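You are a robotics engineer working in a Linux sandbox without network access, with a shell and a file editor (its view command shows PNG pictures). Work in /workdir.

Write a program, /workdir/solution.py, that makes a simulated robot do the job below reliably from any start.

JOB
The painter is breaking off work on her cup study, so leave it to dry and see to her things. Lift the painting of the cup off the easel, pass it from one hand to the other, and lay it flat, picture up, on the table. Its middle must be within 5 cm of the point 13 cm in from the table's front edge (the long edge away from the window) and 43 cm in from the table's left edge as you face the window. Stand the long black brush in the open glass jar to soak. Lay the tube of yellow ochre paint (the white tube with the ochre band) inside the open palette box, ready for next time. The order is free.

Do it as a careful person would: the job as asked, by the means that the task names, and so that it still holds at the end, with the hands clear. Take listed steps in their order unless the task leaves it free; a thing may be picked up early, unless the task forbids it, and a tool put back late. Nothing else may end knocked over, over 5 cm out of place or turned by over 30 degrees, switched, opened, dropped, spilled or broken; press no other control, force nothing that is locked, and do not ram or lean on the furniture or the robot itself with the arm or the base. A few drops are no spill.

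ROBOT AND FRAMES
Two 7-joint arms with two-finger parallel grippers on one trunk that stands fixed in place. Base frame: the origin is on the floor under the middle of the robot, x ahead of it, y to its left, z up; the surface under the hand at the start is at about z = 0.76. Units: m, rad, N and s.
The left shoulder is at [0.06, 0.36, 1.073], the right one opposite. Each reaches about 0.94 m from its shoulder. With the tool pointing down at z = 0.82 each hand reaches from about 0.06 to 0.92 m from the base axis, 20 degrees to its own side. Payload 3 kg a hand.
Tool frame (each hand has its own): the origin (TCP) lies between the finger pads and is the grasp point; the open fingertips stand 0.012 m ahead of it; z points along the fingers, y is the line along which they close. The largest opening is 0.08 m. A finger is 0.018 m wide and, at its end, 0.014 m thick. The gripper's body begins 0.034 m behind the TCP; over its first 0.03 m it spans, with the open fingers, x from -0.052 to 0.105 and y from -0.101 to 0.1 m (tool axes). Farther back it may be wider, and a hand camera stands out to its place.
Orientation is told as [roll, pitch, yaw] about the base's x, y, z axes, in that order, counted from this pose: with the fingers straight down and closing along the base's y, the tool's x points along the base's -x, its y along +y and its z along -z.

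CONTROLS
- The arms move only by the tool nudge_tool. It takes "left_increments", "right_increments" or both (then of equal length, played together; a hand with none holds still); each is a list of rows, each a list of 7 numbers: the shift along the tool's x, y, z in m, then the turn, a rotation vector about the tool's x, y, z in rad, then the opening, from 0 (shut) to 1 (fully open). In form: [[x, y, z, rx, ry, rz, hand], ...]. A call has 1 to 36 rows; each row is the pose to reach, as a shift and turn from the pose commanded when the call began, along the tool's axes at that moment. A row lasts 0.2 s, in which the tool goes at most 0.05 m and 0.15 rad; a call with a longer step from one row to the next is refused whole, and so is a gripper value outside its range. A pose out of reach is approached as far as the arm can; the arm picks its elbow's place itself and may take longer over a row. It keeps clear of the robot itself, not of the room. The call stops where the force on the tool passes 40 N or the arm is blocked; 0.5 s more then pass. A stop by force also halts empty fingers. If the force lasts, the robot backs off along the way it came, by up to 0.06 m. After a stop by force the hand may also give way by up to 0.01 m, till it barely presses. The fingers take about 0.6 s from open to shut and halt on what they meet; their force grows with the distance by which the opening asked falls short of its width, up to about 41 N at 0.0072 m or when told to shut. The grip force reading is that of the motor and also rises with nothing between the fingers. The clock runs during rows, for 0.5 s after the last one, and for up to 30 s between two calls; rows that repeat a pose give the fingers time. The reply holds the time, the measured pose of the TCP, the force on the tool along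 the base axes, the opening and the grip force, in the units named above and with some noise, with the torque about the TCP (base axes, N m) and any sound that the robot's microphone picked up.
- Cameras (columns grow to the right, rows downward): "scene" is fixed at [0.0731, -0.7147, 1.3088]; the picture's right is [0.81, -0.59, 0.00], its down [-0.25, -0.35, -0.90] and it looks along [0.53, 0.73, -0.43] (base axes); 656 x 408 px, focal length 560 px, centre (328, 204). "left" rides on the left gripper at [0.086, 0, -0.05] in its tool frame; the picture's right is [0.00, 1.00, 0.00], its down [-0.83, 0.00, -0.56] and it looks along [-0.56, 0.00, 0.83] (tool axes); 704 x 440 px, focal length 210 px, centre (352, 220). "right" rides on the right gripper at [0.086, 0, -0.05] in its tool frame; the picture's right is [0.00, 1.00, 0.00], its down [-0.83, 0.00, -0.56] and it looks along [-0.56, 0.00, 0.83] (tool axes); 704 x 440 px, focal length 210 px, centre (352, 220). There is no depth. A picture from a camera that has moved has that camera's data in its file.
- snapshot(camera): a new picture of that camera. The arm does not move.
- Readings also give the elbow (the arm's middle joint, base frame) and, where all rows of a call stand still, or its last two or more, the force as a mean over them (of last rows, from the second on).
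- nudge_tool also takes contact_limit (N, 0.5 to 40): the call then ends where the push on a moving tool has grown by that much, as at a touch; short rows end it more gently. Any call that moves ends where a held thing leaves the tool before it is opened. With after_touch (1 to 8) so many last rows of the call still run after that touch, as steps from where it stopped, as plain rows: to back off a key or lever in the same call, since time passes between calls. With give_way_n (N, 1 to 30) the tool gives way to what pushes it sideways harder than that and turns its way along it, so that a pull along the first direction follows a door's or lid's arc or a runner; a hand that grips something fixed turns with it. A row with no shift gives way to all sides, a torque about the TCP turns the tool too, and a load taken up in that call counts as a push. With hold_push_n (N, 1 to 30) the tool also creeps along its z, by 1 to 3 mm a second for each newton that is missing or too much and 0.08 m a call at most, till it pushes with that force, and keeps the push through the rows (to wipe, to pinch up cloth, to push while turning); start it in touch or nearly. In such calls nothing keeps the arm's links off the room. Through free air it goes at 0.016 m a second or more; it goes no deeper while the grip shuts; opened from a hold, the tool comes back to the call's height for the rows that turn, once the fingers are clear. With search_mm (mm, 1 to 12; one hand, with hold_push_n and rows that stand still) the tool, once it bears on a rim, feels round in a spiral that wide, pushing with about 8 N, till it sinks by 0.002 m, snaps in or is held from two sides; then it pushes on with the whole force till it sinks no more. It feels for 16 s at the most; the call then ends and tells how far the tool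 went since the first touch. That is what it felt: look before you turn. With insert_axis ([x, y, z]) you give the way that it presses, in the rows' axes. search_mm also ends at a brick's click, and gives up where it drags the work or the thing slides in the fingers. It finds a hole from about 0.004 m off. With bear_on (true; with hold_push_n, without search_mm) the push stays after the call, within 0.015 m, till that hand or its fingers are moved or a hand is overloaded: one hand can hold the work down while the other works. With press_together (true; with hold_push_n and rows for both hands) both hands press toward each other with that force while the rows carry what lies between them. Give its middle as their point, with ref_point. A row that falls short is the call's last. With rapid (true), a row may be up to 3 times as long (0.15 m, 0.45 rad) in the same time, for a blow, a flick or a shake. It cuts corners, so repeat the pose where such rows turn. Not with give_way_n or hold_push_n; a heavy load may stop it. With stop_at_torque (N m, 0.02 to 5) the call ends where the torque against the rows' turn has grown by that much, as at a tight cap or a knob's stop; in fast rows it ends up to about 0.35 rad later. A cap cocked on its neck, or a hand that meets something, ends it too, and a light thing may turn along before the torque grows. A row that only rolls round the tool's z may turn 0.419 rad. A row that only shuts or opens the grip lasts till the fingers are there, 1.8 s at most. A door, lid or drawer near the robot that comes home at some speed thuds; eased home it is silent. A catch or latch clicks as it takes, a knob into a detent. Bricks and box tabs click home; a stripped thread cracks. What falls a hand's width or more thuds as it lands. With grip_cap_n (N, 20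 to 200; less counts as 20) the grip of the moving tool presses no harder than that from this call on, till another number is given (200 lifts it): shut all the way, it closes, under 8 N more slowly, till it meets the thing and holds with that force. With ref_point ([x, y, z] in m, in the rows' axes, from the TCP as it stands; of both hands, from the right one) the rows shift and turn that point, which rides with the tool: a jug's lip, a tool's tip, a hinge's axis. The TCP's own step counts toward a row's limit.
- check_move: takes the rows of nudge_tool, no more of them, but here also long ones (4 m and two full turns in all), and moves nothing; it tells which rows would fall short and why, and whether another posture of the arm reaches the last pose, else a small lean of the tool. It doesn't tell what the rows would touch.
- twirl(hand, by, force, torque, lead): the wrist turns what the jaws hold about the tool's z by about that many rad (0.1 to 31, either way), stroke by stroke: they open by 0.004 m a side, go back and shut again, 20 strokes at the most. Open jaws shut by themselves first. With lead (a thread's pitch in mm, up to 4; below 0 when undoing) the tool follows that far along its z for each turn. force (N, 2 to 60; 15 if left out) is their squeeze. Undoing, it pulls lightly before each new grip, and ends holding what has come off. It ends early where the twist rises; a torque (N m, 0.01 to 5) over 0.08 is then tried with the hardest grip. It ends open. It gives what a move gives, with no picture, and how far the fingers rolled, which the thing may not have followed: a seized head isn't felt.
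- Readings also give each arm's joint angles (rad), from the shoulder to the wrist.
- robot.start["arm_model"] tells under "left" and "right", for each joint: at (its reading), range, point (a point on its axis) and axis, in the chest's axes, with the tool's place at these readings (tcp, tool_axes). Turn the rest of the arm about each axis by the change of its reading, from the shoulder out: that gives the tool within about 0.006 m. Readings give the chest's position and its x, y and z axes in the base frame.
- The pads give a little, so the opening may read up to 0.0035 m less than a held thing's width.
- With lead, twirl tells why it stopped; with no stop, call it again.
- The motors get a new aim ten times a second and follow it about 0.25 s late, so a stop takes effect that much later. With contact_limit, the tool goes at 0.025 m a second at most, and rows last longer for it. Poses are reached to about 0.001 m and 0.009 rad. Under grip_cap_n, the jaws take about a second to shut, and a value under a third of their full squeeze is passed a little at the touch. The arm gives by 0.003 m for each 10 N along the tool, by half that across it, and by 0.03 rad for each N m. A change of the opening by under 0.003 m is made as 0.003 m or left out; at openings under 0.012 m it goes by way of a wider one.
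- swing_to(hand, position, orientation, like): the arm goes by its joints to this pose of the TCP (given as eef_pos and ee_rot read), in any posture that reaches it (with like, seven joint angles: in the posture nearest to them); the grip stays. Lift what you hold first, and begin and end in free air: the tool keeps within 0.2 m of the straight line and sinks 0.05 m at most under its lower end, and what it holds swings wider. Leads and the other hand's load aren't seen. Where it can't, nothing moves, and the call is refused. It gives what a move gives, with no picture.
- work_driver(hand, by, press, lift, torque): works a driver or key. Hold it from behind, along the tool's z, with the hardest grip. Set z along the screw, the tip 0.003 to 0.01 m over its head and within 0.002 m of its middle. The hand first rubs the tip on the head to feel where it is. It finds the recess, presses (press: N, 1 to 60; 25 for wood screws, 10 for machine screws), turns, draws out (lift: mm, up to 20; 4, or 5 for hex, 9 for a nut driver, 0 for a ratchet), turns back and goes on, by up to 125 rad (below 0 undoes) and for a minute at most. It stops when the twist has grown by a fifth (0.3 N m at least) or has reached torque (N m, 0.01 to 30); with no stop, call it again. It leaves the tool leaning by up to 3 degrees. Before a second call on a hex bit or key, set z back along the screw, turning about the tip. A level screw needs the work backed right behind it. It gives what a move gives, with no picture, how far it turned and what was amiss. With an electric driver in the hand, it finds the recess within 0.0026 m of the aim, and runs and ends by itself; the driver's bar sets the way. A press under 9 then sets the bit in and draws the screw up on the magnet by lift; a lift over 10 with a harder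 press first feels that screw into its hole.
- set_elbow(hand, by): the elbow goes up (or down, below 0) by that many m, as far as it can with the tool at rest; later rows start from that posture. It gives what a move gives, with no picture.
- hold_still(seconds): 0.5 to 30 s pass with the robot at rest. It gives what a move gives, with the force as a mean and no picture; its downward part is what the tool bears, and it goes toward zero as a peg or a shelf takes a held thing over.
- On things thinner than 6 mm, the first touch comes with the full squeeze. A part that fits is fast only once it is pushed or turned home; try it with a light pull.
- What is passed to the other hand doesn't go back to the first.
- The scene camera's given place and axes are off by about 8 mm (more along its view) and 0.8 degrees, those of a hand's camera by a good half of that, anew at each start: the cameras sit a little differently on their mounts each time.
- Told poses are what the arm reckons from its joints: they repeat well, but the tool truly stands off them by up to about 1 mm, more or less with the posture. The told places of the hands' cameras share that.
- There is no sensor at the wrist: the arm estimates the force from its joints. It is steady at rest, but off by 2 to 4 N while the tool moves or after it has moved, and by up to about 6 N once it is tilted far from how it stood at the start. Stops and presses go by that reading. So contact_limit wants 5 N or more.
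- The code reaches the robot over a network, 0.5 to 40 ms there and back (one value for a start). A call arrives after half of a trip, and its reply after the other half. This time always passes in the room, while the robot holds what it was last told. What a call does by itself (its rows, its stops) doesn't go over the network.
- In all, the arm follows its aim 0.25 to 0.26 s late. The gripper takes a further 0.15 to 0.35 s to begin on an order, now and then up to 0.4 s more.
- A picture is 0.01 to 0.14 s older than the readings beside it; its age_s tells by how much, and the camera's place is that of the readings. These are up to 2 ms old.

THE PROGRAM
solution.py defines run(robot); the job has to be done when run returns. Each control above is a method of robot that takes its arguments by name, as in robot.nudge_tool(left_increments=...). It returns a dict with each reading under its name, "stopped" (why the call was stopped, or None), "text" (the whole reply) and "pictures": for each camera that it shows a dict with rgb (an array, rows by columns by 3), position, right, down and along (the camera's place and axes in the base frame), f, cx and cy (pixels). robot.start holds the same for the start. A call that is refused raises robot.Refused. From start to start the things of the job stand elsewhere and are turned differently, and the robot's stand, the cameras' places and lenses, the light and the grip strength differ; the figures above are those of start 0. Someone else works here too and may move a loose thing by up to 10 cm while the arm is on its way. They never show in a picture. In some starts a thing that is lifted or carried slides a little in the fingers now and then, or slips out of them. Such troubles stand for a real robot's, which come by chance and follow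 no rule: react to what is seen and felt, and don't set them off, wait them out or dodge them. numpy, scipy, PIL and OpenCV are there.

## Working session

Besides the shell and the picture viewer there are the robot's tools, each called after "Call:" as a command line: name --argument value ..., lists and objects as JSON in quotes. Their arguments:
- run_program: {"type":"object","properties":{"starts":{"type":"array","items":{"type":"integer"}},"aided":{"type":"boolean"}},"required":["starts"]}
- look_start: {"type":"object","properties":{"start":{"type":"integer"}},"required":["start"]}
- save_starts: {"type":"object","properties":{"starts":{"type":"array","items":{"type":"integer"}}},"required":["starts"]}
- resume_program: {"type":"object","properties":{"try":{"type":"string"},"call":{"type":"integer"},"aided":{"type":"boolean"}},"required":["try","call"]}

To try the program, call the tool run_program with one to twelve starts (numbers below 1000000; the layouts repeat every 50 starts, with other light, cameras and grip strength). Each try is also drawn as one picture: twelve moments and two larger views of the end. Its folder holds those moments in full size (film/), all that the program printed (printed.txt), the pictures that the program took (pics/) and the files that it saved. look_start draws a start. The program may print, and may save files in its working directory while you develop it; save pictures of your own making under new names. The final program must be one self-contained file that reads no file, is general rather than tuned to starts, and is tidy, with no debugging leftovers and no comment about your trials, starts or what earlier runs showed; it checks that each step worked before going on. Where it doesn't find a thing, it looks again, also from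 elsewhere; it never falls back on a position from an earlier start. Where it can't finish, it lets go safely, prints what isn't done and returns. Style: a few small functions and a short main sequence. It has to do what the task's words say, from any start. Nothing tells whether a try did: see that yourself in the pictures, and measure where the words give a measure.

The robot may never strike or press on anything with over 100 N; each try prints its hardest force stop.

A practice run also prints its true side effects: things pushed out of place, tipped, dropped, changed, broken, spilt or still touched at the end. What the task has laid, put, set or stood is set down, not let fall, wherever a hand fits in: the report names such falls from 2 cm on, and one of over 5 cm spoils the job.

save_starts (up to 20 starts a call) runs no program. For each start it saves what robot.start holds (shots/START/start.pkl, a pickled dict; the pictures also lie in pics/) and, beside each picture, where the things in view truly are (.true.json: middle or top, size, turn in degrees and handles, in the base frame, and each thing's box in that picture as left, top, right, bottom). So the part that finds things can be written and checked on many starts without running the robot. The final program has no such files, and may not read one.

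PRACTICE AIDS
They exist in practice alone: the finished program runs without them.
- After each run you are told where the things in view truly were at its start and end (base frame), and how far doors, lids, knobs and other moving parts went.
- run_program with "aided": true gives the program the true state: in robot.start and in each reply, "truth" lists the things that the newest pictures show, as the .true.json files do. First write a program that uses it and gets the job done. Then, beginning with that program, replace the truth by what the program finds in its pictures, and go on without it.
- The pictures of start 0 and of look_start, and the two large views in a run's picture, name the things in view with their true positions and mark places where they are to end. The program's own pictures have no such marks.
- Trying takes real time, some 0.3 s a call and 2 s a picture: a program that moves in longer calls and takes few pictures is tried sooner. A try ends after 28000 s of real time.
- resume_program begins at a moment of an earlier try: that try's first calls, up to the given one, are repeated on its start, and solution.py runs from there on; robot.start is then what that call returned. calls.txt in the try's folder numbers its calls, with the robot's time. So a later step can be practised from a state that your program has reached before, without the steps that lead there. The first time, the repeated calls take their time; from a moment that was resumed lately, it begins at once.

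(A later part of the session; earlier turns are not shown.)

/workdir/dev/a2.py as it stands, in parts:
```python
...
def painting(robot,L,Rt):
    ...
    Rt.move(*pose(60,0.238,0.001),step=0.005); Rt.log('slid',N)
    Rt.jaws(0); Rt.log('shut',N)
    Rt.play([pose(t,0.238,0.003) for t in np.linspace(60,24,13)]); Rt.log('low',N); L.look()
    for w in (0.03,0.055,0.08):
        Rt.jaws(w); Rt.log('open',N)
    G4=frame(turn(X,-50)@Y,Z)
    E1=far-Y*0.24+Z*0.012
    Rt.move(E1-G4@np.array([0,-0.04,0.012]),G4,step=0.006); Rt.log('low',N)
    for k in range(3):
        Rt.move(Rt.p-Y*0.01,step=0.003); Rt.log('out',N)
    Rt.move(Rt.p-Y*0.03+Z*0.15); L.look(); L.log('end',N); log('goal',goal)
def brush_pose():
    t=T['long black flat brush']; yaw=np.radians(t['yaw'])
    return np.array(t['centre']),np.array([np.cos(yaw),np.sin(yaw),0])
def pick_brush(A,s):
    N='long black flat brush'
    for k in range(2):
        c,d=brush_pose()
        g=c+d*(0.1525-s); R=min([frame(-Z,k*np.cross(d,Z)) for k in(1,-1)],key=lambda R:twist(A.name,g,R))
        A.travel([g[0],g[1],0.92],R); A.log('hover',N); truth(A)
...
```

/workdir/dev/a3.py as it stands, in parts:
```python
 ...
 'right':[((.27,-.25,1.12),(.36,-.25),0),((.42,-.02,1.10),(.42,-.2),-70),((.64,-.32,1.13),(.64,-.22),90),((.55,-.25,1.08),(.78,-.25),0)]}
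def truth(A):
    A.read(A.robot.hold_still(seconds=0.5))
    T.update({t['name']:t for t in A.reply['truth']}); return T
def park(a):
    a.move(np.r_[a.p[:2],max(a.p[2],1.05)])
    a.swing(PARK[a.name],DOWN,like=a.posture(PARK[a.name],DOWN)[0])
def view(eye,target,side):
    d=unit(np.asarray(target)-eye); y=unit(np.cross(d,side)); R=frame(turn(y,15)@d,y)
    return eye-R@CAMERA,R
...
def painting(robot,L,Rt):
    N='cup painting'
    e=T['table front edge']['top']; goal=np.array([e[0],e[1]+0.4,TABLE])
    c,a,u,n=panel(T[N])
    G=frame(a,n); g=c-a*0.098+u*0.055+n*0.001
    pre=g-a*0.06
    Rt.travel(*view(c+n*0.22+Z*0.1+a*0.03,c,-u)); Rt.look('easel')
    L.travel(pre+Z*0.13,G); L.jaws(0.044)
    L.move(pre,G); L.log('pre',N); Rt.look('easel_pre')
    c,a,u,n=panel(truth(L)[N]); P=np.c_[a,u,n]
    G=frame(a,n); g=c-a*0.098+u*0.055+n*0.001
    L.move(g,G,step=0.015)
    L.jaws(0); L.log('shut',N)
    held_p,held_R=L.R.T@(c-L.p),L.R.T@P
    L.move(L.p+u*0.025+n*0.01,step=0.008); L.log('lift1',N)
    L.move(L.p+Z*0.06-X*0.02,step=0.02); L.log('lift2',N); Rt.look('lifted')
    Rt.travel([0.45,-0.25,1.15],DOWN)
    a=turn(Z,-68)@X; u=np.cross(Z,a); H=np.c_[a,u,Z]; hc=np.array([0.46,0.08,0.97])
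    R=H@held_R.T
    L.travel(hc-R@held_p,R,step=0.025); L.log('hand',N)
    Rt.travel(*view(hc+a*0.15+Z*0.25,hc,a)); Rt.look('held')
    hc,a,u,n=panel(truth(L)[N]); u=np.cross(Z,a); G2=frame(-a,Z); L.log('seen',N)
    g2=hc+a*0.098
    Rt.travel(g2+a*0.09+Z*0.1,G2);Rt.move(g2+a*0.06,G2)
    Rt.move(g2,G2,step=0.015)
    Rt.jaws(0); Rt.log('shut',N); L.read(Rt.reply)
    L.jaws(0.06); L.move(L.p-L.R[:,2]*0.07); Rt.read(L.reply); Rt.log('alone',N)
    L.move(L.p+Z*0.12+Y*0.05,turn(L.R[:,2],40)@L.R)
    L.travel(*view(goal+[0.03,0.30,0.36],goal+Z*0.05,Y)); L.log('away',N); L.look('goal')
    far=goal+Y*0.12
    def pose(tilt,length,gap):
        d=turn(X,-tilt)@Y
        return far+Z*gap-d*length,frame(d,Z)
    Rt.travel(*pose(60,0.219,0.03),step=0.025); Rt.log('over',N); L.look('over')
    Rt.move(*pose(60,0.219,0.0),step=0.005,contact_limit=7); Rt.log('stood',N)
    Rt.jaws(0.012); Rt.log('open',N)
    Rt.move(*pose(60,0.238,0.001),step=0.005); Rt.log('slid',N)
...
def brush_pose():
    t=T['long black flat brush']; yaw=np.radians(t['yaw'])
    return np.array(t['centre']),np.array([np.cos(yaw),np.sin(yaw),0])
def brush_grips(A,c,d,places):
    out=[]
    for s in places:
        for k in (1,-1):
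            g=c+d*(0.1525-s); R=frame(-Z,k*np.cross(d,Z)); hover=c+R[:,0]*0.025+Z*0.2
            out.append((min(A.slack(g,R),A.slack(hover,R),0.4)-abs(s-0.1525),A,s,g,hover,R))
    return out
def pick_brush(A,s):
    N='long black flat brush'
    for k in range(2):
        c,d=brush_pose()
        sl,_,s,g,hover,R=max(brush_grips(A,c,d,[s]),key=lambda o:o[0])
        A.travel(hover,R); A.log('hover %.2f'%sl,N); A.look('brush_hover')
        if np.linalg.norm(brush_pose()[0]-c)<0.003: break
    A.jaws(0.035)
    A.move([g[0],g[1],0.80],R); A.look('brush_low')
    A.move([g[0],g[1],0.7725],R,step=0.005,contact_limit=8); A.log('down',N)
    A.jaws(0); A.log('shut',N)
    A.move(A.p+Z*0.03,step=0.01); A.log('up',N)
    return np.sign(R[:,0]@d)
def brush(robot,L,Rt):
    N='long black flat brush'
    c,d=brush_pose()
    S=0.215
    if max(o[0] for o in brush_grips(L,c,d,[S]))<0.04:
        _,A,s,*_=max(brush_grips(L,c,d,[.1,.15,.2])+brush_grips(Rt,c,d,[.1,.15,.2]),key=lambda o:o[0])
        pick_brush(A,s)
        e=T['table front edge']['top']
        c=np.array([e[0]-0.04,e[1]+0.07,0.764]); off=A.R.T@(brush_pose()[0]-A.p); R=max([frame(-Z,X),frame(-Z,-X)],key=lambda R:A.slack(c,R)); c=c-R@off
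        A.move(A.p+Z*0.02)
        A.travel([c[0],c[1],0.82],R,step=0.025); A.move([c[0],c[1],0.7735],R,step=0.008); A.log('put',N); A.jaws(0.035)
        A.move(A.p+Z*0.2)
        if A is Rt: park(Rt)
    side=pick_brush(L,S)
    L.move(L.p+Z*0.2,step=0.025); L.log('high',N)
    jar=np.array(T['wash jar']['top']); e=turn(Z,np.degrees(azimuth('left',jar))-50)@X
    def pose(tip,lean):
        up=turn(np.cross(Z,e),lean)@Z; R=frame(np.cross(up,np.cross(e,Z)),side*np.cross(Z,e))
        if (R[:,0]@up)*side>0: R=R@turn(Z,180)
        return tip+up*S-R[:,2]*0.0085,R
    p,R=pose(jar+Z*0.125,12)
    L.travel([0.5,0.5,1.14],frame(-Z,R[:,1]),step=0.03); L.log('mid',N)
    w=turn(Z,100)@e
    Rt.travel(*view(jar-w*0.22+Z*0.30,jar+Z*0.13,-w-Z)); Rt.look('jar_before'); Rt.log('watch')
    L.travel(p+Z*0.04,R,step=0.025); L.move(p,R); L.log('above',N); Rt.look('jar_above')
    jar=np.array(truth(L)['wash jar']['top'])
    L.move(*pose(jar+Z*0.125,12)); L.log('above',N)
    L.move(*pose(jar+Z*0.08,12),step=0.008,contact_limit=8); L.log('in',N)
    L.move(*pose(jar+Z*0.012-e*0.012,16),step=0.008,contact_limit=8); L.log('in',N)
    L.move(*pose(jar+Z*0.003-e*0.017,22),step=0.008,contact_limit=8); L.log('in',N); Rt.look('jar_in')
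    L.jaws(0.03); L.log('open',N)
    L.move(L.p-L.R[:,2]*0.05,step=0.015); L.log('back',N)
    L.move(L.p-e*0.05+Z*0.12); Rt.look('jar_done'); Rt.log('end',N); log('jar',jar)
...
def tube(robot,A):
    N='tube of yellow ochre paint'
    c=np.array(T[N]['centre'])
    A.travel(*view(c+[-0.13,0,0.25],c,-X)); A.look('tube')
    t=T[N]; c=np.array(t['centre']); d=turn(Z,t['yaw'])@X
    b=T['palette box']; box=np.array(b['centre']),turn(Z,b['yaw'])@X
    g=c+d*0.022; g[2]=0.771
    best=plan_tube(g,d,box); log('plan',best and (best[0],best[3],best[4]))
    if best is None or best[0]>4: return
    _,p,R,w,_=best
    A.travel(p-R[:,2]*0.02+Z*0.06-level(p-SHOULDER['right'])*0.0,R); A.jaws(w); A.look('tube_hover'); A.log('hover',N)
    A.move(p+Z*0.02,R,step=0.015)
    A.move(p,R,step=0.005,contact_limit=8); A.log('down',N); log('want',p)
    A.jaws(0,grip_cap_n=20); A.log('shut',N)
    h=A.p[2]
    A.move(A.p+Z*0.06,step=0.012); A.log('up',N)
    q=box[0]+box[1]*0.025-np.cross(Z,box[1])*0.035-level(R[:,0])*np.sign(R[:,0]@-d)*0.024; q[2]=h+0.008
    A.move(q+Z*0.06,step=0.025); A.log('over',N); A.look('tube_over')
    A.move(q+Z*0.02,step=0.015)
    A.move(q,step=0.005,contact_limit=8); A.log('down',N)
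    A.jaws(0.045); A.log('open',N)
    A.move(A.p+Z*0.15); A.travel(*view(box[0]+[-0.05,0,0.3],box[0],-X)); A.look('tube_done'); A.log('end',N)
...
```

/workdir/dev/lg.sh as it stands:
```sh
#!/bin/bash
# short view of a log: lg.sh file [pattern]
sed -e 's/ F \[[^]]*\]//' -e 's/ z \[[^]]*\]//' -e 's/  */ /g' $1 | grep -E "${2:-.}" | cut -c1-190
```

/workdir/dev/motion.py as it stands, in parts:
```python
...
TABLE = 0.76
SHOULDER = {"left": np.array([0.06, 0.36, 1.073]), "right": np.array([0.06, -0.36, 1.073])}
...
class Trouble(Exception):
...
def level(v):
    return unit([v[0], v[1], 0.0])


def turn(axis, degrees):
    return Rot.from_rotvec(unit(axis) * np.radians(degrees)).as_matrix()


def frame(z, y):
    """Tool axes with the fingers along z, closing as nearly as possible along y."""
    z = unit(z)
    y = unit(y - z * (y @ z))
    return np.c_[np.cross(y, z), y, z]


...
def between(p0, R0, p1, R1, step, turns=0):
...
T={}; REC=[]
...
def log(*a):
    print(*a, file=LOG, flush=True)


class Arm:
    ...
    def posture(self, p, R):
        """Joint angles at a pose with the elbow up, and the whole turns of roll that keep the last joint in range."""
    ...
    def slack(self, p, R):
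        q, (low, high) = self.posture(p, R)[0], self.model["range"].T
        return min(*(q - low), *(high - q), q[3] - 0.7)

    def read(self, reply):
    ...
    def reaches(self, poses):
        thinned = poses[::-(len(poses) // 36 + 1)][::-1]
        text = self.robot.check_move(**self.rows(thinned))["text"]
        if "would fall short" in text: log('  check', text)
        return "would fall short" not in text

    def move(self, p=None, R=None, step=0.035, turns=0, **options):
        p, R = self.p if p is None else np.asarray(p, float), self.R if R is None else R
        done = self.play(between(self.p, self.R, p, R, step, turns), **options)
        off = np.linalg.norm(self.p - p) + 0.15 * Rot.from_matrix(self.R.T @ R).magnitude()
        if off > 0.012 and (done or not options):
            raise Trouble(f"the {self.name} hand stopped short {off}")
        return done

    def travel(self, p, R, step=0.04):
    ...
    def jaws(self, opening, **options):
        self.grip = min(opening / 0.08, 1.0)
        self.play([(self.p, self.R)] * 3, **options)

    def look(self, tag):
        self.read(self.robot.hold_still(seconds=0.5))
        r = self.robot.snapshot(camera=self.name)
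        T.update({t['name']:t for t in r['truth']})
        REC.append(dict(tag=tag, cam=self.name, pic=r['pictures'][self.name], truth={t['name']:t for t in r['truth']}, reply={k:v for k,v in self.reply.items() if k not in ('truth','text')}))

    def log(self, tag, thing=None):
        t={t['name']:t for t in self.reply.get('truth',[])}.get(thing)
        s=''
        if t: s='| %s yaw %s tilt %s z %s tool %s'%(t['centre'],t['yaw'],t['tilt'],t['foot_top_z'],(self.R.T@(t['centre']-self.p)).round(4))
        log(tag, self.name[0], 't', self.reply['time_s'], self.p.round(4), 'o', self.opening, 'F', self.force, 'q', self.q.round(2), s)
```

```bash
cd /workdir && python - <<'EOF'
s=open('dev/a3.py').read()
a=s.index("SURVEY="); b=s.index("def truth(A)")
s=s[:a]+'''CAL=[((.58,.04,1.10),(.58,-.12),-70),((.38,-.12,1.10),(.56,-.14),0),((.50,-.2,1.08),(.55,-.12),50)]
SURVEY={'left':[((.30,.45,1.18),(.40,.45),0),((.58,.50,1.18),(.58,.40),-90)]+CAL,
 'right':[((.27,-.25,1.12),(.36,-.25),0)]+CAL+[((.62,-.36,1.10),(.66,-.24),110)]}
'''+s[b:]
a=s.index("def brush_grips"); b=s.index("    A.jaws(0.035)\n")
s=s[:a]+'''def brush_grip(arms,c,d):
    out=[]
    for A,s,k,tilt in itertools.product(arms,(.215,.15,.09,.045,.26),(1,-1),(0,20,-20)):
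        g=c+d*(0.1525-s); g[2]=0.7725+abs(tilt)*0.0001; R=frame(-Z,k*np.cross(d,Z))@turn(Y,tilt)
        direct=A.name=='left' and s==.215 and tilt==0
        sl=A.slack(g,R)
        crowded=A.name=='left' and np.linalg.norm((g-R[:,2]*0.15-SHOULDER['right'])[:2])<0.23
        if sl>(0.03 if direct else -0.12) and not crowded: out.append((min(sl,0.4)+2*direct-abs(s-.15)*2-abs(tilt)/100,A,s,g,R,direct))
    for k,o in enumerate(sorted(out,key=lambda o:-o[0])):
        _,A,s,g,R,direct=o
        if A.reaches(between(A.p,A.R,g+Z*0.1,R,0.04,A.posture(g,R)[1])+between(g+Z*0.1,R,g,R,0.04)):
            log('grip',k,o[0],A.name,s,direct); return o[1:]
    raise Trouble('no grip')
def pick_brush(arms):
    N='long black flat brush'
    for k in range(3):
        c,d=brush_pose()
        A,s,g,R,direct=brush_grip(arms,c,d)
        A.travel(g+Z*0.1,R); A.log('hover',N); A.look('brush_hover')
        if np.linalg.norm(brush_pose()[0]-c)<0.003: break
        log('MOVED'); park(A)
'''+s[b:]
s=s.replace('''    A.move([g[0],g[1],0.80],R); A.look('brush_low')
    A.move([g[0],g[1],0.7725],R,''','''    A.move(g+Z*0.02,R)
    A.move(g,R,''').replace("    return np.sign(R[:,0]@d)","    return A,direct,np.sign(R[:,0]@d)")
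a=s.index("    if max(o[0] for o in brush_grips"); b=s.index("    L.move(L.p+Z*0.2,step")
s=s[:a]+'''    for k in range(3):
        A,direct,side=pick_brush([L,Rt])
        if direct: break
        e=T['table front edge']['top']
        c=np.array([e[0]-0.04,e[1]+0.07,0.764]); c0,d=brush_pose(); off=A.R.T@(c0-A.p)
        R=max([turn(Z,k-np.degrees(np.arctan2(d[1],d[0])))@A.R for k in(90,-90)],key=lambda R:A.slack(c,R)); c=c-R@off; c[2]=A.p[2]-0.029
        A.move(A.p+Z*0.02)
        A.travel(c+Z*0.05,R,step=0.025); A.move(c,R,step=0.008); A.log('put',N); A.jaws(0.035)
        A.move(A.p+Z*0.2)
        park(A); Rt.travel(*view(np.array([.27,-.25,1.12]),[.36,-.25,TABLE],-X)); Rt.look('relaid'); park(Rt)
'''+s[b:]
s=s.replace('''    L.travel([0.5,0.5,1.14],frame(-Z,R[:,1]),step=0.03); L.log('mid',N)
''','''    M=frame(-Z,turn(Z,-30)@R[:,1])
    L.travel(jar+Z*0.32-M[:,0]*0.04-level(M[:,1]*np.sign(M[0,1]))*0.06,M,step=0.03); L.log('mid',N); L.look('jar_top')
    L.move([0.5,0.5,1.16])
''')
s=s.replace("Rt.look('easel')","pass").replace("L.look('goal')","pass").replace("A.look('tube_over')","pass").replace("; Rt.look('lifted')","")
s=s.replace("L.move(*pose(jar+Z*0.003-e*0.017,22)","L.move(*pose(jar-Z*0.01-e*0.014,18)").replace("jar+Z*0.012-e*0.012,16","jar+Z*0.02-e*0.012,18")
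open('dev/a3.py','w').write(s)
s=open('dev/motion.py').read()
s=s.replace("log('  check', text)","log('  check', text[:150])")
open('dev/motion.py','w').write(s)
EOF
cat dev/motion.py dev/a3.py > solution.py
```

```text
(no output)
```

Call:
run_program --starts '[252,322,388,447,510,564]' --aided true

```text
start 252: the program ran to its end; ended at 137 s after 106 calls; force stops 0; side effects: none; picture: runs/016_start252/film.png
truly, at the start (base frame, m): cup painting middle [0.718, 0.073, 0.86], turned -74.0 degrees; table front edge top [0.33, -0.2, 0.76], turned -90.0 degrees; long black flat brush middle [0.249, -0.349, 0.764], turned 109.0 degrees; wash jar top [0.58, 0.28, 0.764], turned -90.0 degrees; tube of yellow ochre paint middle [0.8, -0.327, 0.767], turned -90.0 degrees; palette top [0.546, -0.318, 0.764], turned -92.0 degrees; palette box middle [0.546, -0.318, 0.777], turned -92.0 degrees; blob of yellow ochre paint middle [0.606, -0.382, 0.773], slid to -0.0 (shut 0.0, open 0.002); blob of crimson paint middle [0.619, -0.291, 0.772], slid to -0.0 (shut 0.0, open 0.002); brush wash jar middle [0.58, 0.28, 0.806], turned -90.0 degrees; blob of white paint middle [0.637, -0.299, 0.775], slid to -0.0 (shut 0.0, open 0.002); black paint rag middle [0.592, 0.057, 0.766], its own corners [[0.497, 0.184, 0.761], [0.53, -0.051, 0.762], [0.695, -0.055, 0.761], [0.655, 0.146, 0.77]], 71% lying open; blob of orange paint middle [0.629, -0.264, 0.776], slid to -0.0 (shut 0.0, open 0.002); blob of yellow paint middle [0.611, -0.443, 0.773], slid to -0.0 (shut 0.0, open 0.002); table easel middle [0.724, 0.075, 0.842], turned -74.0 degrees; eraser middle [0.485, 0.25, 0.766], turned -80.0 degrees
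truly, at the end (base frame, m): cup painting middle [0.33, 0.202, 0.762], turned -90.0 degrees; table front edge top [0.33, -0.2, 0.76], turned -90.0 degrees; long black flat brush middle [0.249, -0.349, 0.764], turned 109.0 degrees; wash jar top [0.58, 0.28, 0.764], turned -90.0 degrees; tube of yellow ochre paint middle [0.8, -0.327, 0.767], turned -90.0 degrees; palette top [0.546, -0.318, 0.764], turned -92.0 degrees; varnish spray button middle [0.485, 0.585, 0.917], slid to -0.0 (shut 0.0, open 0.003); can of picture varnish middle [0.485, 0.585, 0.834], turned -90.0 degrees; work lamp head middle [0.696, -0.653, 1.246], turned to -35.0 degrees (shut -35.0, open 0.0); brush wash jar middle [0.58, 0.28, 0.806], turned -90.0 degrees; eraser middle [0.485, 0.25, 0.766], turned -80.0 degrees; blank canvas panel middle [0.625, 0.44, 0.762], turned -88.0 degrees; steel oil dipper middle [0.635, -0.625, 0.773], turned -90.0 degrees; wide green brush middle [0.611, -0.544, 0.767], turned -3.0 degrees; blob of yellow paint middle [0.611, -0.443, 0.773], slid to -0.0 (shut 0.0, open 0.002); red round brush middle [0.623, -0.504, 0.763], turned -1.0 degrees
truly, parts that move: blob of yellow ochre paint slides from 0 (shut) to 2 (open) mm: -0 at the start, -0 to -0 on the way, -0 at the end; blob of crimson paint slides from 0 (shut) to 2 (open) mm: -0 at the start, -0 to -0 on the way, -0 at the end; blob of white paint slides from 0 (shut) to 2 (open) mm: -0 at the start, -0 to -0 on the way, -0 at the end; blob of orange paint slides from 0 (shut) to 2 (open) mm: -0 at the start, -0 to -0 on the way, -0 at the end; blob of yellow paint slides from 0 (shut) to 2 (open) mm: -0 at the start, -0 to -0 on the way, -0 at the end; varnish spray button slides from 0 (shut)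 to 3 (open) mm: -0 at the start, -0 to -0 on the way, -0 at the end; blob of brown paint slides from 0 (shut) to 2 (open) mm: -0 at the start, -0 to -0 on the way, -0 at the end; blob of violet paint slides from 0 (shut) to 2 (open) mm: -0 at the start, -0 to -0 on the way, -0 at the end
refused no grip

start 322: the program ran to its end; ended at 261 s after 191 calls; force stops 0; side effects: none; picture: runs/016_start322/film.png
truly, at the start (base frame, m): cup painting middle [0.718, 0.072, 0.86], turned -74.0 degrees; table front edge top [0.33, -0.2, 0.76], turned -90.0 degrees; long black flat brush middle [0.243, -0.331, 0.764], turned 92.0 degrees; wash jar top [0.58, 0.28, 0.764], turned -90.0 degrees; tube of yellow ochre paint middle [0.8, -0.327, 0.767], turned -90.0 degrees; palette top [0.528, -0.324, 0.764], turned -89.0 degrees; palette box middle [0.528, -0.324, 0.777], turned -89.0 degrees; blob of yellow ochre paint middle [0.592, -0.384, 0.773], slid to -0.0 (shut 0.0, open 0.002); brush wash jar middle [0.58, 0.28, 0.806], turned -90.0 degrees; blob of crimson paint middle [0.599, -0.293, 0.772], slid to -0.0 (shut 0.0, open 0.002); blob of white paint middle [0.617, -0.299, 0.775], slid to -0.0 (shut 0.0, open 0.002); blob of orange paint middle [0.608, -0.265, 0.776], slid to -0.0 (shut 0.0, open 0.002); table easel middle [0.724, 0.075, 0.842], turned -74.0 degrees; blob of yellow paint middle [0.601, -0.444, 0.773], slid to -0.0 (shut 0.0, open 0.002); blob of violet paint middle [0.617, -0.222, 0.774], slid to -0.0 (shut 0.0, open 0.002); blob of brown paint middle [0.537, -0.188, 0.773], slid to -0.0 (shut 0.0, open 0.002)
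truly, at the end (base frame, m): cup painting middle [0.328, 0.202, 0.762], turned -90.0 degrees; table front edge top [0.33, -0.2, 0.76], turned -90.0 degrees; long black flat brush middle [0.604, 0.243, 0.897], turned 123.0 degrees; wash jar top [0.58, 0.28, 0.764], turned -90.0 degrees; tube of yellow ochre paint middle [0.493, -0.352, 0.777], turned -90.0 degrees; palette top [0.528, -0.324, 0.764], turned -89.0 degrees; belly of the yellow ochre paint tube middle [0.493, -0.356, 0.782], turned to 0.0 degrees (shut 0.0, open 4.0); blob of crimson paint middle [0.599, -0.293, 0.772], slid to -0.0 (shut 0.0, open 0.002); blob of white paint middle [0.617, -0.299, 0.775], slid to -0.0 (shut 0.0, open 0.002); palette box middle [0.528, -0.324, 0.777], turned -89.0 degrees; blob of orange paint middle [0.608, -0.265, 0.776], slid to -0.0 (shut 0.0, open 0.002); blob of yellow ochre paint middle [0.592, -0.384, 0.773], slid to -0.0 (shut 0.0, open 0.002); cap of the yellow ochre paint tube middle [0.493, -0.403, 0.783], turned -90.0 degrees; blob of violet paint middle [0.617, -0.222, 0.774], slid to -0.0 (shut 0.0, open 0.002); blob of yellow paint middle [0.601, -0.444, 0.773], slid to -0.0 (shut 0.0, open 0.002); blob of brown paint middle [0.537, -0.188, 0.773], slid to -0.0 (shut 0.0, open 0.002)
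truly, parts that move: blob of yellow ochre paint slides from 0 (shut) to 2 (open) mm: -0 at the start, -0 to -0 on the way, -0 at the end; blob of crimson paint slides from 0 (shut) to 2 (open) mm: -0 at the start, -0 to -0 on the way, -0 at the end; blob of white paint slides from 0 (shut) to 2 (open) mm: -0 at the start, -0 to -0 on the way, -0 at the end; blob of orange paint slides from 0 (shut) to 2 (open) mm: -0 at the start, -0 to -0 on the way, -0 at the end; blob of yellow paint slides from 0 (shut) to 2 (open) mm: -0 at the start, -0 to -0 on the way, -0 at the end; blob of violet paint slides from 0 (shut) to 2 (open) mm: -0 at the start, -0 to -0 on the way, -0 at the end; blob of brown paint slides from 0 (shut) to 2 (open) mm: -0 at the start, -0 to -0 on the way, -0 at the end; blob of blue paint slides from 0 (shut) to 2 (open) mm: -0 at the start, -0 to -0 on the way, -0 at the end

start 388: the program ran to its end; ended at 267 s after 194 calls; force stops 0; side effects: none; picture: runs/016_start388/film.png
truly, at the start (base frame, m): cup painting middle [0.718, 0.073, 0.86], turned -74.0 degrees; table front edge top [0.33, -0.2, 0.76], turned -90.0 degrees; long black flat brush middle [0.365, -0.476, 0.764], turned -113.0 degrees; wash jar top [0.58, 0.28, 0.764], turned -90.0 degrees; tube of yellow ochre paint middle [0.8, -0.327, 0.767], turned -90.0 degrees; palette top [0.595, -0.263, 0.764], turned -91.0 degrees; brush wash jar middle [0.58, 0.28, 0.806], turned -90.0 degrees; black paint rag middle [0.592, 0.057, 0.766], its own corners [[0.497, 0.184, 0.761], [0.53, -0.051, 0.762], [0.695, -0.055, 0.761], [0.655, 0.146, 0.77]], 71% lying open; eraser middle [0.485, 0.25, 0.766], turned -80.0 degrees; table easel middle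 [0.724, 0.075, 0.842], turned -74.0 degrees; remote number seven key middle [0.52, -0.058, 0.78], slid to -0.0 (shut 0.0, open 0.001); remote number four key middle [0.535, -0.058, 0.78], slid to -0.0 (shut 0.0, open 0.001); palette box middle [0.595, -0.263, 0.777], turned -91.0 degrees; blob of yellow ochre paint middle [0.656, -0.325, 0.773], slid to -0.0 (shut 0.0, open 0.002); remote number eight key middle [0.52, -0.071, 0.78], slid to -0.0 (shut 0.0, open 0.001); remote number five key middle [0.535, -0.071, 0.78], slid to -0.0 (shut 0.0, open 0.001)
truly, at the end (base frame, m): cup painting middle [0.33, 0.202, 0.762], turned -90.0 degrees; table front edge top [0.33, -0.2, 0.76], turned -90.0 degrees; long black flat brush middle [0.598, 0.24, 0.898], turned 115.0 degrees; wash jar top [0.58, 0.28, 0.764], turned -90.0 degrees; tube of yellow ochre paint middle [0.56, -0.285, 0.777], turned -90.0 degrees; palette top [0.595, -0.263, 0.764], turned -91.0 degrees; varnish spray button middle [0.485, 0.585, 0.917], slid to -0.0 (shut 0.0, open 0.003); belly of the yellow ochre paint tube middle [0.56, -0.289, 0.782], turned to 0.0 degrees (shut 0.0, open 4.0); blob of crimson paint middle [0.667, -0.234, 0.772], slid to -0.0 (shut 0.0, open 0.002); blob of white paint middle [0.685, -0.241, 0.775], slid to -0.0 (shut 0.0, open 0.002); palette box middle [0.595, -0.263, 0.777], turned -91.0 degrees; blob of orange paint middle [0.676, -0.207, 0.776], slid to -0.0 (shut 0.0, open 0.002); blob of yellow ochre paint middle [0.656, -0.325, 0.773], slid to -0.0 (shut 0.0, open 0.002); cap of the yellow ochre paint tube middle [0.56, -0.335, 0.783], turned -90.0 degrees; blob of violet paint middle [0.688, -0.164, 0.774], slid to -0.0 (shut 0.0, open 0.002); blob of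 yellow paint middle [0.663, -0.385, 0.773], slid to -0.0 (shut 0.0, open 0.002)
truly, parts that move: remote number seven key slides from 0 (shut) to 1 (open) mm: -0 at the start, -0 to -0 on the way, -0 at the end; remote number four key slides from 0 (shut) to 1 (open) mm: -0 at the start, -0 to -0 on the way, -0 at the end; blob of yellow ochre paint slides from 0 (shut) to 2 (open) mm: -0 at the start, -0 to -0 on the way, -0 at the end; remote number eight key slides from 0 (shut) to 1 (open) mm: -0 at the start, -0 to -0 on the way, -0 at the end; remote number five key slides from 0 (shut) to 1 (open) mm: -0 at the start, -0 to -0 on the way, -0 at the end; varnish spray button slides from 0 (shut) to 3 (open) mm: -0 at the start, -0 to -0 on the way, -0 at the end; blob of yellow paint slides from 0 (shut) to 2 (open) mm: -0 at the start, -0 to -0 on the way, -0 at the end; blob of crimson paint slides from 0 (shut) to 2 (open) mm: -0 at the start, -0 to -0 on the way, -0 at the end

start 447: the program ran to its end; ended at 267 s after 193 calls; force stops 0; side effects: none; picture: runs/016_start447/film.png
truly, at the start (base frame, m): cup painting middle [0.768, 0.072, 0.86], turned -74.0 degrees; table front edge top [0.38, -0.2, 0.76], turned -90.0 degrees; long black flat brush middle [0.334, -0.398, 0.764], turned 108.0 degrees; wash jar top [0.53, 0.364, 0.764], turned 170.0 degrees; tube of yellow ochre paint middle [0.85, -0.327, 0.767], turned -90.0 degrees; palette top [0.644, -0.263, 0.764], turned -91.0 degrees; palette box middle [0.644, -0.263, 0.777], turned -91.0 degrees; blob of yellow ochre paint middle [0.706, -0.325, 0.773], slid to -0.0 (shut 0.0, open 0.002); blob of yellow paint middle [0.713, -0.386, 0.773], slid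 to -0.0 (shut 0.0, open 0.002); blob of crimson paint middle [0.717, -0.234, 0.772], slid to -0.0 (shut 0.0, open 0.002); eraser middle [0.535, 0.25, 0.766], turned -80.0 degrees; blob of white paint middle [0.735, -0.242, 0.775], slid to -0.0 (shut 0.0, open 0.002); blob of orange paint middle [0.726, -0.207, 0.776], slid to -0.0 (shut 0.0, open 0.002); black paint rag middle [0.642, 0.057, 0.766], its own corners [[0.547, 0.184, 0.761], [0.58, -0.051, 0.762], [0.745, -0.055, 0.761], [0.705, 0.145, 0.77]], 71% lying open; red round brush middle [0.673, -0.504, 0.763], turned -2.0 degrees; blob of brown paint middle [0.659, -0.127, 0.773], slid to -0.0 (shut 0.0, open 0.002)
truly, at the end (base frame, m): cup painting middle [0.378, 0.201, 0.762], turned -90.0 degrees; table front edge top [0.38, -0.2, 0.76], turned -90.0 degrees; long black flat brush middle [0.559, 0.33, 0.897], turned 129.0 degrees; wash jar top [0.53, 0.364, 0.764], turned 170.0 degrees; tube of yellow ochre paint middle [0.609, -0.289, 0.777], turned -90.0 degrees; palette top [0.644, -0.263, 0.764], turned -91.0 degrees; belly of the yellow ochre paint tube middle [0.609, -0.293, 0.782], turned to 0.0 degrees (shut 0.0, open 4.0); blob of crimson paint middle [0.717, -0.234, 0.772], slid to -0.0 (shut 0.0, open 0.002); blob of white paint middle [0.735, -0.242, 0.775], slid to -0.0 (shut 0.0, open 0.002); palette box middle [0.644, -0.263, 0.777], turned -91.0 degrees; blob of orange paint middle [0.726, -0.207, 0.776], slid to -0.0 (shut 0.0, open 0.002); blob of yellow ochre paint middle [0.706, -0.325, 0.773], slid to -0.0 (shut 0.0, open 0.002); cap of the yellow ochre paint tube middle [0.609, -0.339, 0.783], turned -90.0 degrees; blob of violet paint middle [0.738, -0.165, 0.774], slid to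 -0.0 (shut 0.0, open 0.002); blob of yellow paint middle [0.713, -0.386, 0.773], slid to -0.0 (shut 0.0, open 0.002); blob of brown paint middle [0.659, -0.127, 0.773], slid to -0.0 (shut 0.0, open 0.002)
truly, parts that move: blob of yellow ochre paint slides from 0 (shut) to 2 (open) mm: -0 at the start, -0 to -0 on the way, -0 at the end; blob of yellow paint slides from 0 (shut) to 2 (open) mm: -0 at the start, -0 to -0 on the way, -0 at the end; blob of crimson paint slides from 0 (shut) to 2 (open) mm: -0 at the start, -0 to -0 on the way, -0 at the end; blob of white paint slides from 0 (shut) to 2 (open) mm: -0 at the start, -0 to -0 on the way, -0 at the end; blob of orange paint slides from 0 (shut) to 2 (open) mm: -0 at the start, -0 to -0 on the way, -0 at the end; blob of brown paint slides from 0 (shut) to 2 (open) mm: -0 at the start, -0 to -0 on the way, -0 at the end; work lamp head turns from -35 (shut) to 0 (open) degrees: -35 at the start, -35 to -35 on the way, -35 at the end; varnish spray button slides from 0 (shut) to 3 (open) mm: -0 at the start, -0 to -0 on the way, -0 at the end

start 510: the program ran to its end; ended at 221 s after 156 calls; force stops 0; side effects: none; picture: runs/016_start510/film.png
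truly, at the start (base frame, m): cup painting middle [0.818, 0.122, 0.86], turned -74.0 degrees; table front edge top [0.43, -0.15, 0.76], turned -90.0 degrees; long black flat brush middle [0.415, -0.281, 0.764], turned 41.0 degrees; wash jar top [0.667, 0.323, 0.764], turned 12.0 degrees; tube of yellow ochre paint middle [0.9, -0.277, 0.767], turned -90.0 degrees; palette top [0.695, -0.213, 0.764], turned -91.0 degrees; varnish spray button middle [0.585, 0.635, 0.917], slid to -0.0 (shut 0.0, open 0.003); can of picture varnish middle [0.585, 0.635, 0.834], turned -90.0 degrees; palette box middle [0.695, -0.213, 0.777], turned -91.0 degrees; blob of yellow ochre paint middle [0.756, -0.275, 0.773], slid to -0.0 (shut 0.0, open 0.002); blob of yellow paint middle [0.763, -0.336, 0.773], slid to -0.0 (shut 0.0, open 0.002); blob of crimson paint middle [0.767, -0.184, 0.772], slid to -0.0 (shut 0.0, open 0.002); blob of white paint middle [0.785, -0.192, 0.775], slid to -0.0 (shut 0.0, open 0.002); blob of orange paint middle [0.776, -0.157, 0.776], slid to -0.0 (shut 0.0, open 0.002); blob of brown paint middle [0.709, -0.077, 0.773], slid to -0.0 (shut 0.0, open 0.002); blob of violet paint middle [0.788, -0.115, 0.774], slid to -0.0 (shut 0.0, open 0.002)
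truly, at the end (base frame, m): cup painting middle [0.429, 0.253, 0.762], turned -90.0 degrees; table front edge top [0.43, -0.15, 0.76], turned -90.0 degrees; long black flat brush middle [0.693, 0.287, 0.897], turned 125.0 degrees; wash jar top [0.667, 0.323, 0.764], turned 12.0 degrees; tube of yellow ochre paint middle [0.9, -0.277, 0.767], turned -90.0 degrees; palette top [0.695, -0.213, 0.764], turned -91.0 degrees; belly of the yellow ochre paint tube middle [0.9, -0.281, 0.773], turned to 0.0 degrees (shut 0.0, open 4.0); cap of the yellow ochre paint tube middle [0.9, -0.327, 0.773], turned -90.0 degrees; blob of yellow ochre paint middle [0.756, -0.275, 0.773], slid to -0.0 (shut 0.0, open 0.002); blob of yellow paint middle [0.763, -0.336, 0.773], slid to -0.0 (shut 0.0, open 0.002); blob of white paint middle [0.785, -0.192, 0.775], slid to -0.0 (shut 0.0, open 0.002); belly of the white paint tube middle [0.96, -0.44, 0.773], turned to 0.0 degrees (shut 0.0, open 4.0); blob of crimson paint middle [0.767, -0.184, 0.772], slid to -0.0 (shut 0.0, open 0.002); tube of white paint middle [0.96, -0.436, 0.767], turned -78.0 degrees; blob of orange paint middle [0.776, -0.157, 0.776], slid to -0.0 (shut 0.0, open 0.002); blob of violet paint middle [0.788, -0.115, 0.774], slid to -0.0 (shut 0.0, open 0.002)
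truly, parts that move: varnish spray button slides from 0 (shut) to 3 (open) mm: -0 at the start, -0 to -0 on the way, -0 at the end; blob of yellow ochre paint slides from 0 (shut) to 2 (open) mm: -0 at the start, -0 to -0 on the way, -0 at the end; blob of yellow paint slides from 0 (shut) to 2 (open) mm: -0 at the start, -0 to -0 on the way, -0 at the end; blob of crimson paint slides from 0 (shut) to 2 (open) mm: -0 at the start, -0 to -0 on the way, -0 at the end; blob of white paint slides from 0 (shut) to 2 (open) mm: -0 at the start, -0 to -0 on the way, -0 at the end; blob of orange paint slides from 0 (shut) to 2 (open) mm: -0 at the start, -0 to -0 on the way, -0 at the end; blob of brown paint slides from 0 (shut) to 2 (open) mm: -0 at the start, -0 to -0 on the way, -0 at the end; blob of violet paint slides from 0 (shut) to 2 (open) mm: -0 at the start, -0 to -0 on the way, -0 at the end
refused the right hand stopped short 0.014121165919514359

start 564: the program ran to its end; ended at 231 s after 167 calls; force stops 0; side effects: none; picture: runs/016_start564/film.png
truly, at the start (base frame, m): cup painting middle [0.768, 0.122, 0.86], turned -74.0 degrees; table front edge top [0.38, -0.15, 0.76], turned -90.0 degrees; long black flat brush middle [0.389, -0.115, 0.764], turned 72.0 degrees; wash jar top [0.63, 0.33, 0.764], turned -90.0 degrees; tube of yellow ochre paint middle [0.85, -0.277, 0.767], turned -90.0 degrees; palette top [0.645, -0.213, 0.764], turned -91.0 degrees; palette box middle [0.645, -0.213, 0.777], turned -91.0 degrees; blob of yellow ochre paint middle [0.706, -0.275, 0.773], slid to -0.0 (shut 0.0, open 0.002); blob of yellow paint middle [0.713, -0.336, 0.773], slid to -0.0 (shut 0.0, open 0.002); brush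 wash jar middle [0.63, 0.33, 0.806], turned -90.0 degrees; blob of crimson paint middle [0.717, -0.184, 0.772], slid to -0.0 (shut 0.0, open 0.002); blob of white paint middle [0.735, -0.192, 0.775], slid to -0.0 (shut 0.0, open 0.002); blob of orange paint middle [0.726, -0.157, 0.776], slid to -0.0 (shut 0.0, open 0.002); eraser middle [0.535, 0.3, 0.766], turned -80.0 degrees; blob of brown paint middle [0.659, -0.077, 0.773], slid to -0.0 (shut 0.0, open 0.002); remote number nine key middle [0.57, -0.034, 0.78], slid to -0.0 (shut 0.0, open 0.001)
truly, at the end (base frame, m): cup painting middle [0.378, 0.253, 0.762], turned -90.0 degrees; table front edge top [0.38, -0.15, 0.76], turned -90.0 degrees; long black flat brush middle [0.653, 0.292, 0.897], turned 122.0 degrees; wash jar top [0.63, 0.33, 0.764], turned -90.0 degrees; tube of yellow ochre paint middle [0.61, -0.239, 0.777], turned -90.0 degrees; palette top [0.645, -0.213, 0.764], turned -91.0 degrees; belly of the yellow ochre paint tube middle [0.61, -0.243, 0.782], turned to 0.0 degrees (shut 0.0, open 4.0); blob of crimson paint middle [0.717, -0.184, 0.772], slid to -0.0 (shut 0.0, open 0.002); blob of white paint middle [0.735, -0.192, 0.775], slid to -0.0 (shut 0.0, open 0.002); blob of orange paint middle [0.726, -0.157, 0.776], slid to -0.0 (shut 0.0, open 0.002); palette box middle [0.645, -0.213, 0.777], turned -91.0 degrees; blob of yellow ochre paint middle [0.706, -0.275, 0.773], slid to -0.0 (shut 0.0, open 0.002); cap of the yellow ochre paint tube middle [0.61, -0.29, 0.783], turned -90.0 degrees; blob of violet paint middle [0.738, -0.115, 0.774], slid to -0.0 (shut 0.0, open 0.002); blob of yellow paint middle [0.713, -0.336, 0.773], slid to -0.0 (shut 0.0, open 0.002); blob of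 brown paint middle [0.659, -0.077, 0.773], slid to -0.0 (shut 0.0, open 0.002)
truly, parts that move: blob of yellow ochre paint slides from 0 (shut) to 2 (open) mm: -0 at the start, -0 to -0 on the way, -0 at the end; blob of yellow paint slides from 0 (shut) to 2 (open) mm: -0 at the start, -0 to -0 on the way, -0 at the end; blob of crimson paint slides from 0 (shut) to 2 (open) mm: -0 at the start, -0 to -0 on the way, -0 at the end; blob of white paint slides from 0 (shut) to 2 (open) mm: -0 at the start, -0 to -0 on the way, -0 at the end; blob of orange paint slides from 0 (shut) to 2 (open) mm: -0 at the start, -0 to -0 on the way, -0 at the end; blob of brown paint slides from 0 (shut) to 2 (open) mm: -0 at the start, -0 to -0 on the way, -0 at the end; remote number nine key slides from 0 (shut) to 1 (open) mm: -0 at the start, -0 to -0 on the way, -0 at the end; remote number six key slides from 0 (shut) to 1 (open) mm: -0 at the start, -0 to -0 on the way, -0 at the end
```

```bash
cd /workdir
dev/lg.sh runs/016_start252/log.txt 'check|grip' | cut -c1-150| head -12; for s in 322 388 447 564; do dev/lg.sh runs/016_start$s/log.txt 'grip|path|MOVED|!'; done; dev/lg.sh runs/016_start510/log.txt | tail -5;  dev/lg.sh runs/016_start564/log.txt '^in|^open l|^jar|STOP'
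```

```text
 check left hand would fall short: row 22, 23, 24, 25, 26, 27 (row 22: the arm is stretched; short by 0.04 m and 0.052 rad; no clear posture reaches t
 check left hand would fall short: row 17, 18, 19, 20 (row 17: the arm is stretched; short by 0.042 m and 0.192 rad; no clear posture reaches the last
REFUSED no grip
grip 0 -0.009999999999999981 left 0.045 False
grip 0 2.27 left 0.215 True
grip 2 0.03345983819272608 right 0.215 False
grip 0 2.27 left 0.215 True
grip 2 0.28 left 0.09 False
grip 0 2.27 left 0.215 True
grip 0 2.27 left 0.215 True
plan (np.float64(1.3980244585244985), np.float64(0.07234466033820608), (-50, 20, 0, -1, np.float64(0.0077), np.float64(0.7104)))
hover r t 218.4 [ 0.8929 -0.2947 0.8557] o 0.0726 q [ 0.45 1.28 -0.85 0.92 1.19 1.04 2.07] | [0.9, -0.277, 0.767] yaw -90.0 tilt 83 tool [-0.0145 -0.0092 0.0891]
 ! right hand out of reach, approached as far as the arm can: row 4 (row 4: joint 7 at its end (1 is at the shoulder); short by 0.005 m and 0.0 rad)
 ! right hand out of reach, approached as far as the arm can: row 4 (row 4: joint 7 at its end (1 is at the shoulder); short by 0.005 m and 0.0 rad)
REFUSED the right hand stopped short 0.014121165919514359
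in l t 180.6 [0.6519 0.3004 1.0569] o 0.0053 q [ 0.08 0.08 -0.2 2.3 1.82 1.07 -2.38] | [0.65, 0.303, 0.994] yaw 128.0 tilt 79 tool [0.0622 0.0001 0.01 ]
in l t 183.7 [0.6581 0.2937 0.9904] o 0.0047 q [ 0.09 0.2 -0.19 2.26 1.83 1.01 -2.44] | [0.652, 0.301, 0.928] yaw 127.0 tilt 75 tool [ 0.0623 -0.0006 0.0103]
STOP left stopped in row 4 (left hand): the force on the tool changed by as much as was asked; the commanded pose now lies on the row's line, as far along as the tool got
in l t 185.5 [0.6583 0.2937 0.9714] o 0.0047 q [ 0.08 0.25 -0.18 2.26 1.85 1.03 -2.49] | [0.652, 0.302, 0.91] yaw 127.0 tilt 74 tool [ 0.0616 -0.0005 0.0089]
open l t 188.0 [0.6577 0.2949 0.9711] o 0.0298 q [ 0.08 0.25 -0.18 2.26 1.85 1.03 -2.49] | [0.653, 0.292, 0.897] yaw 122.0 tilt 61 tool [ 0.0706 -0.006 0.0223]
jar [0.63 0.33 0.764]
```

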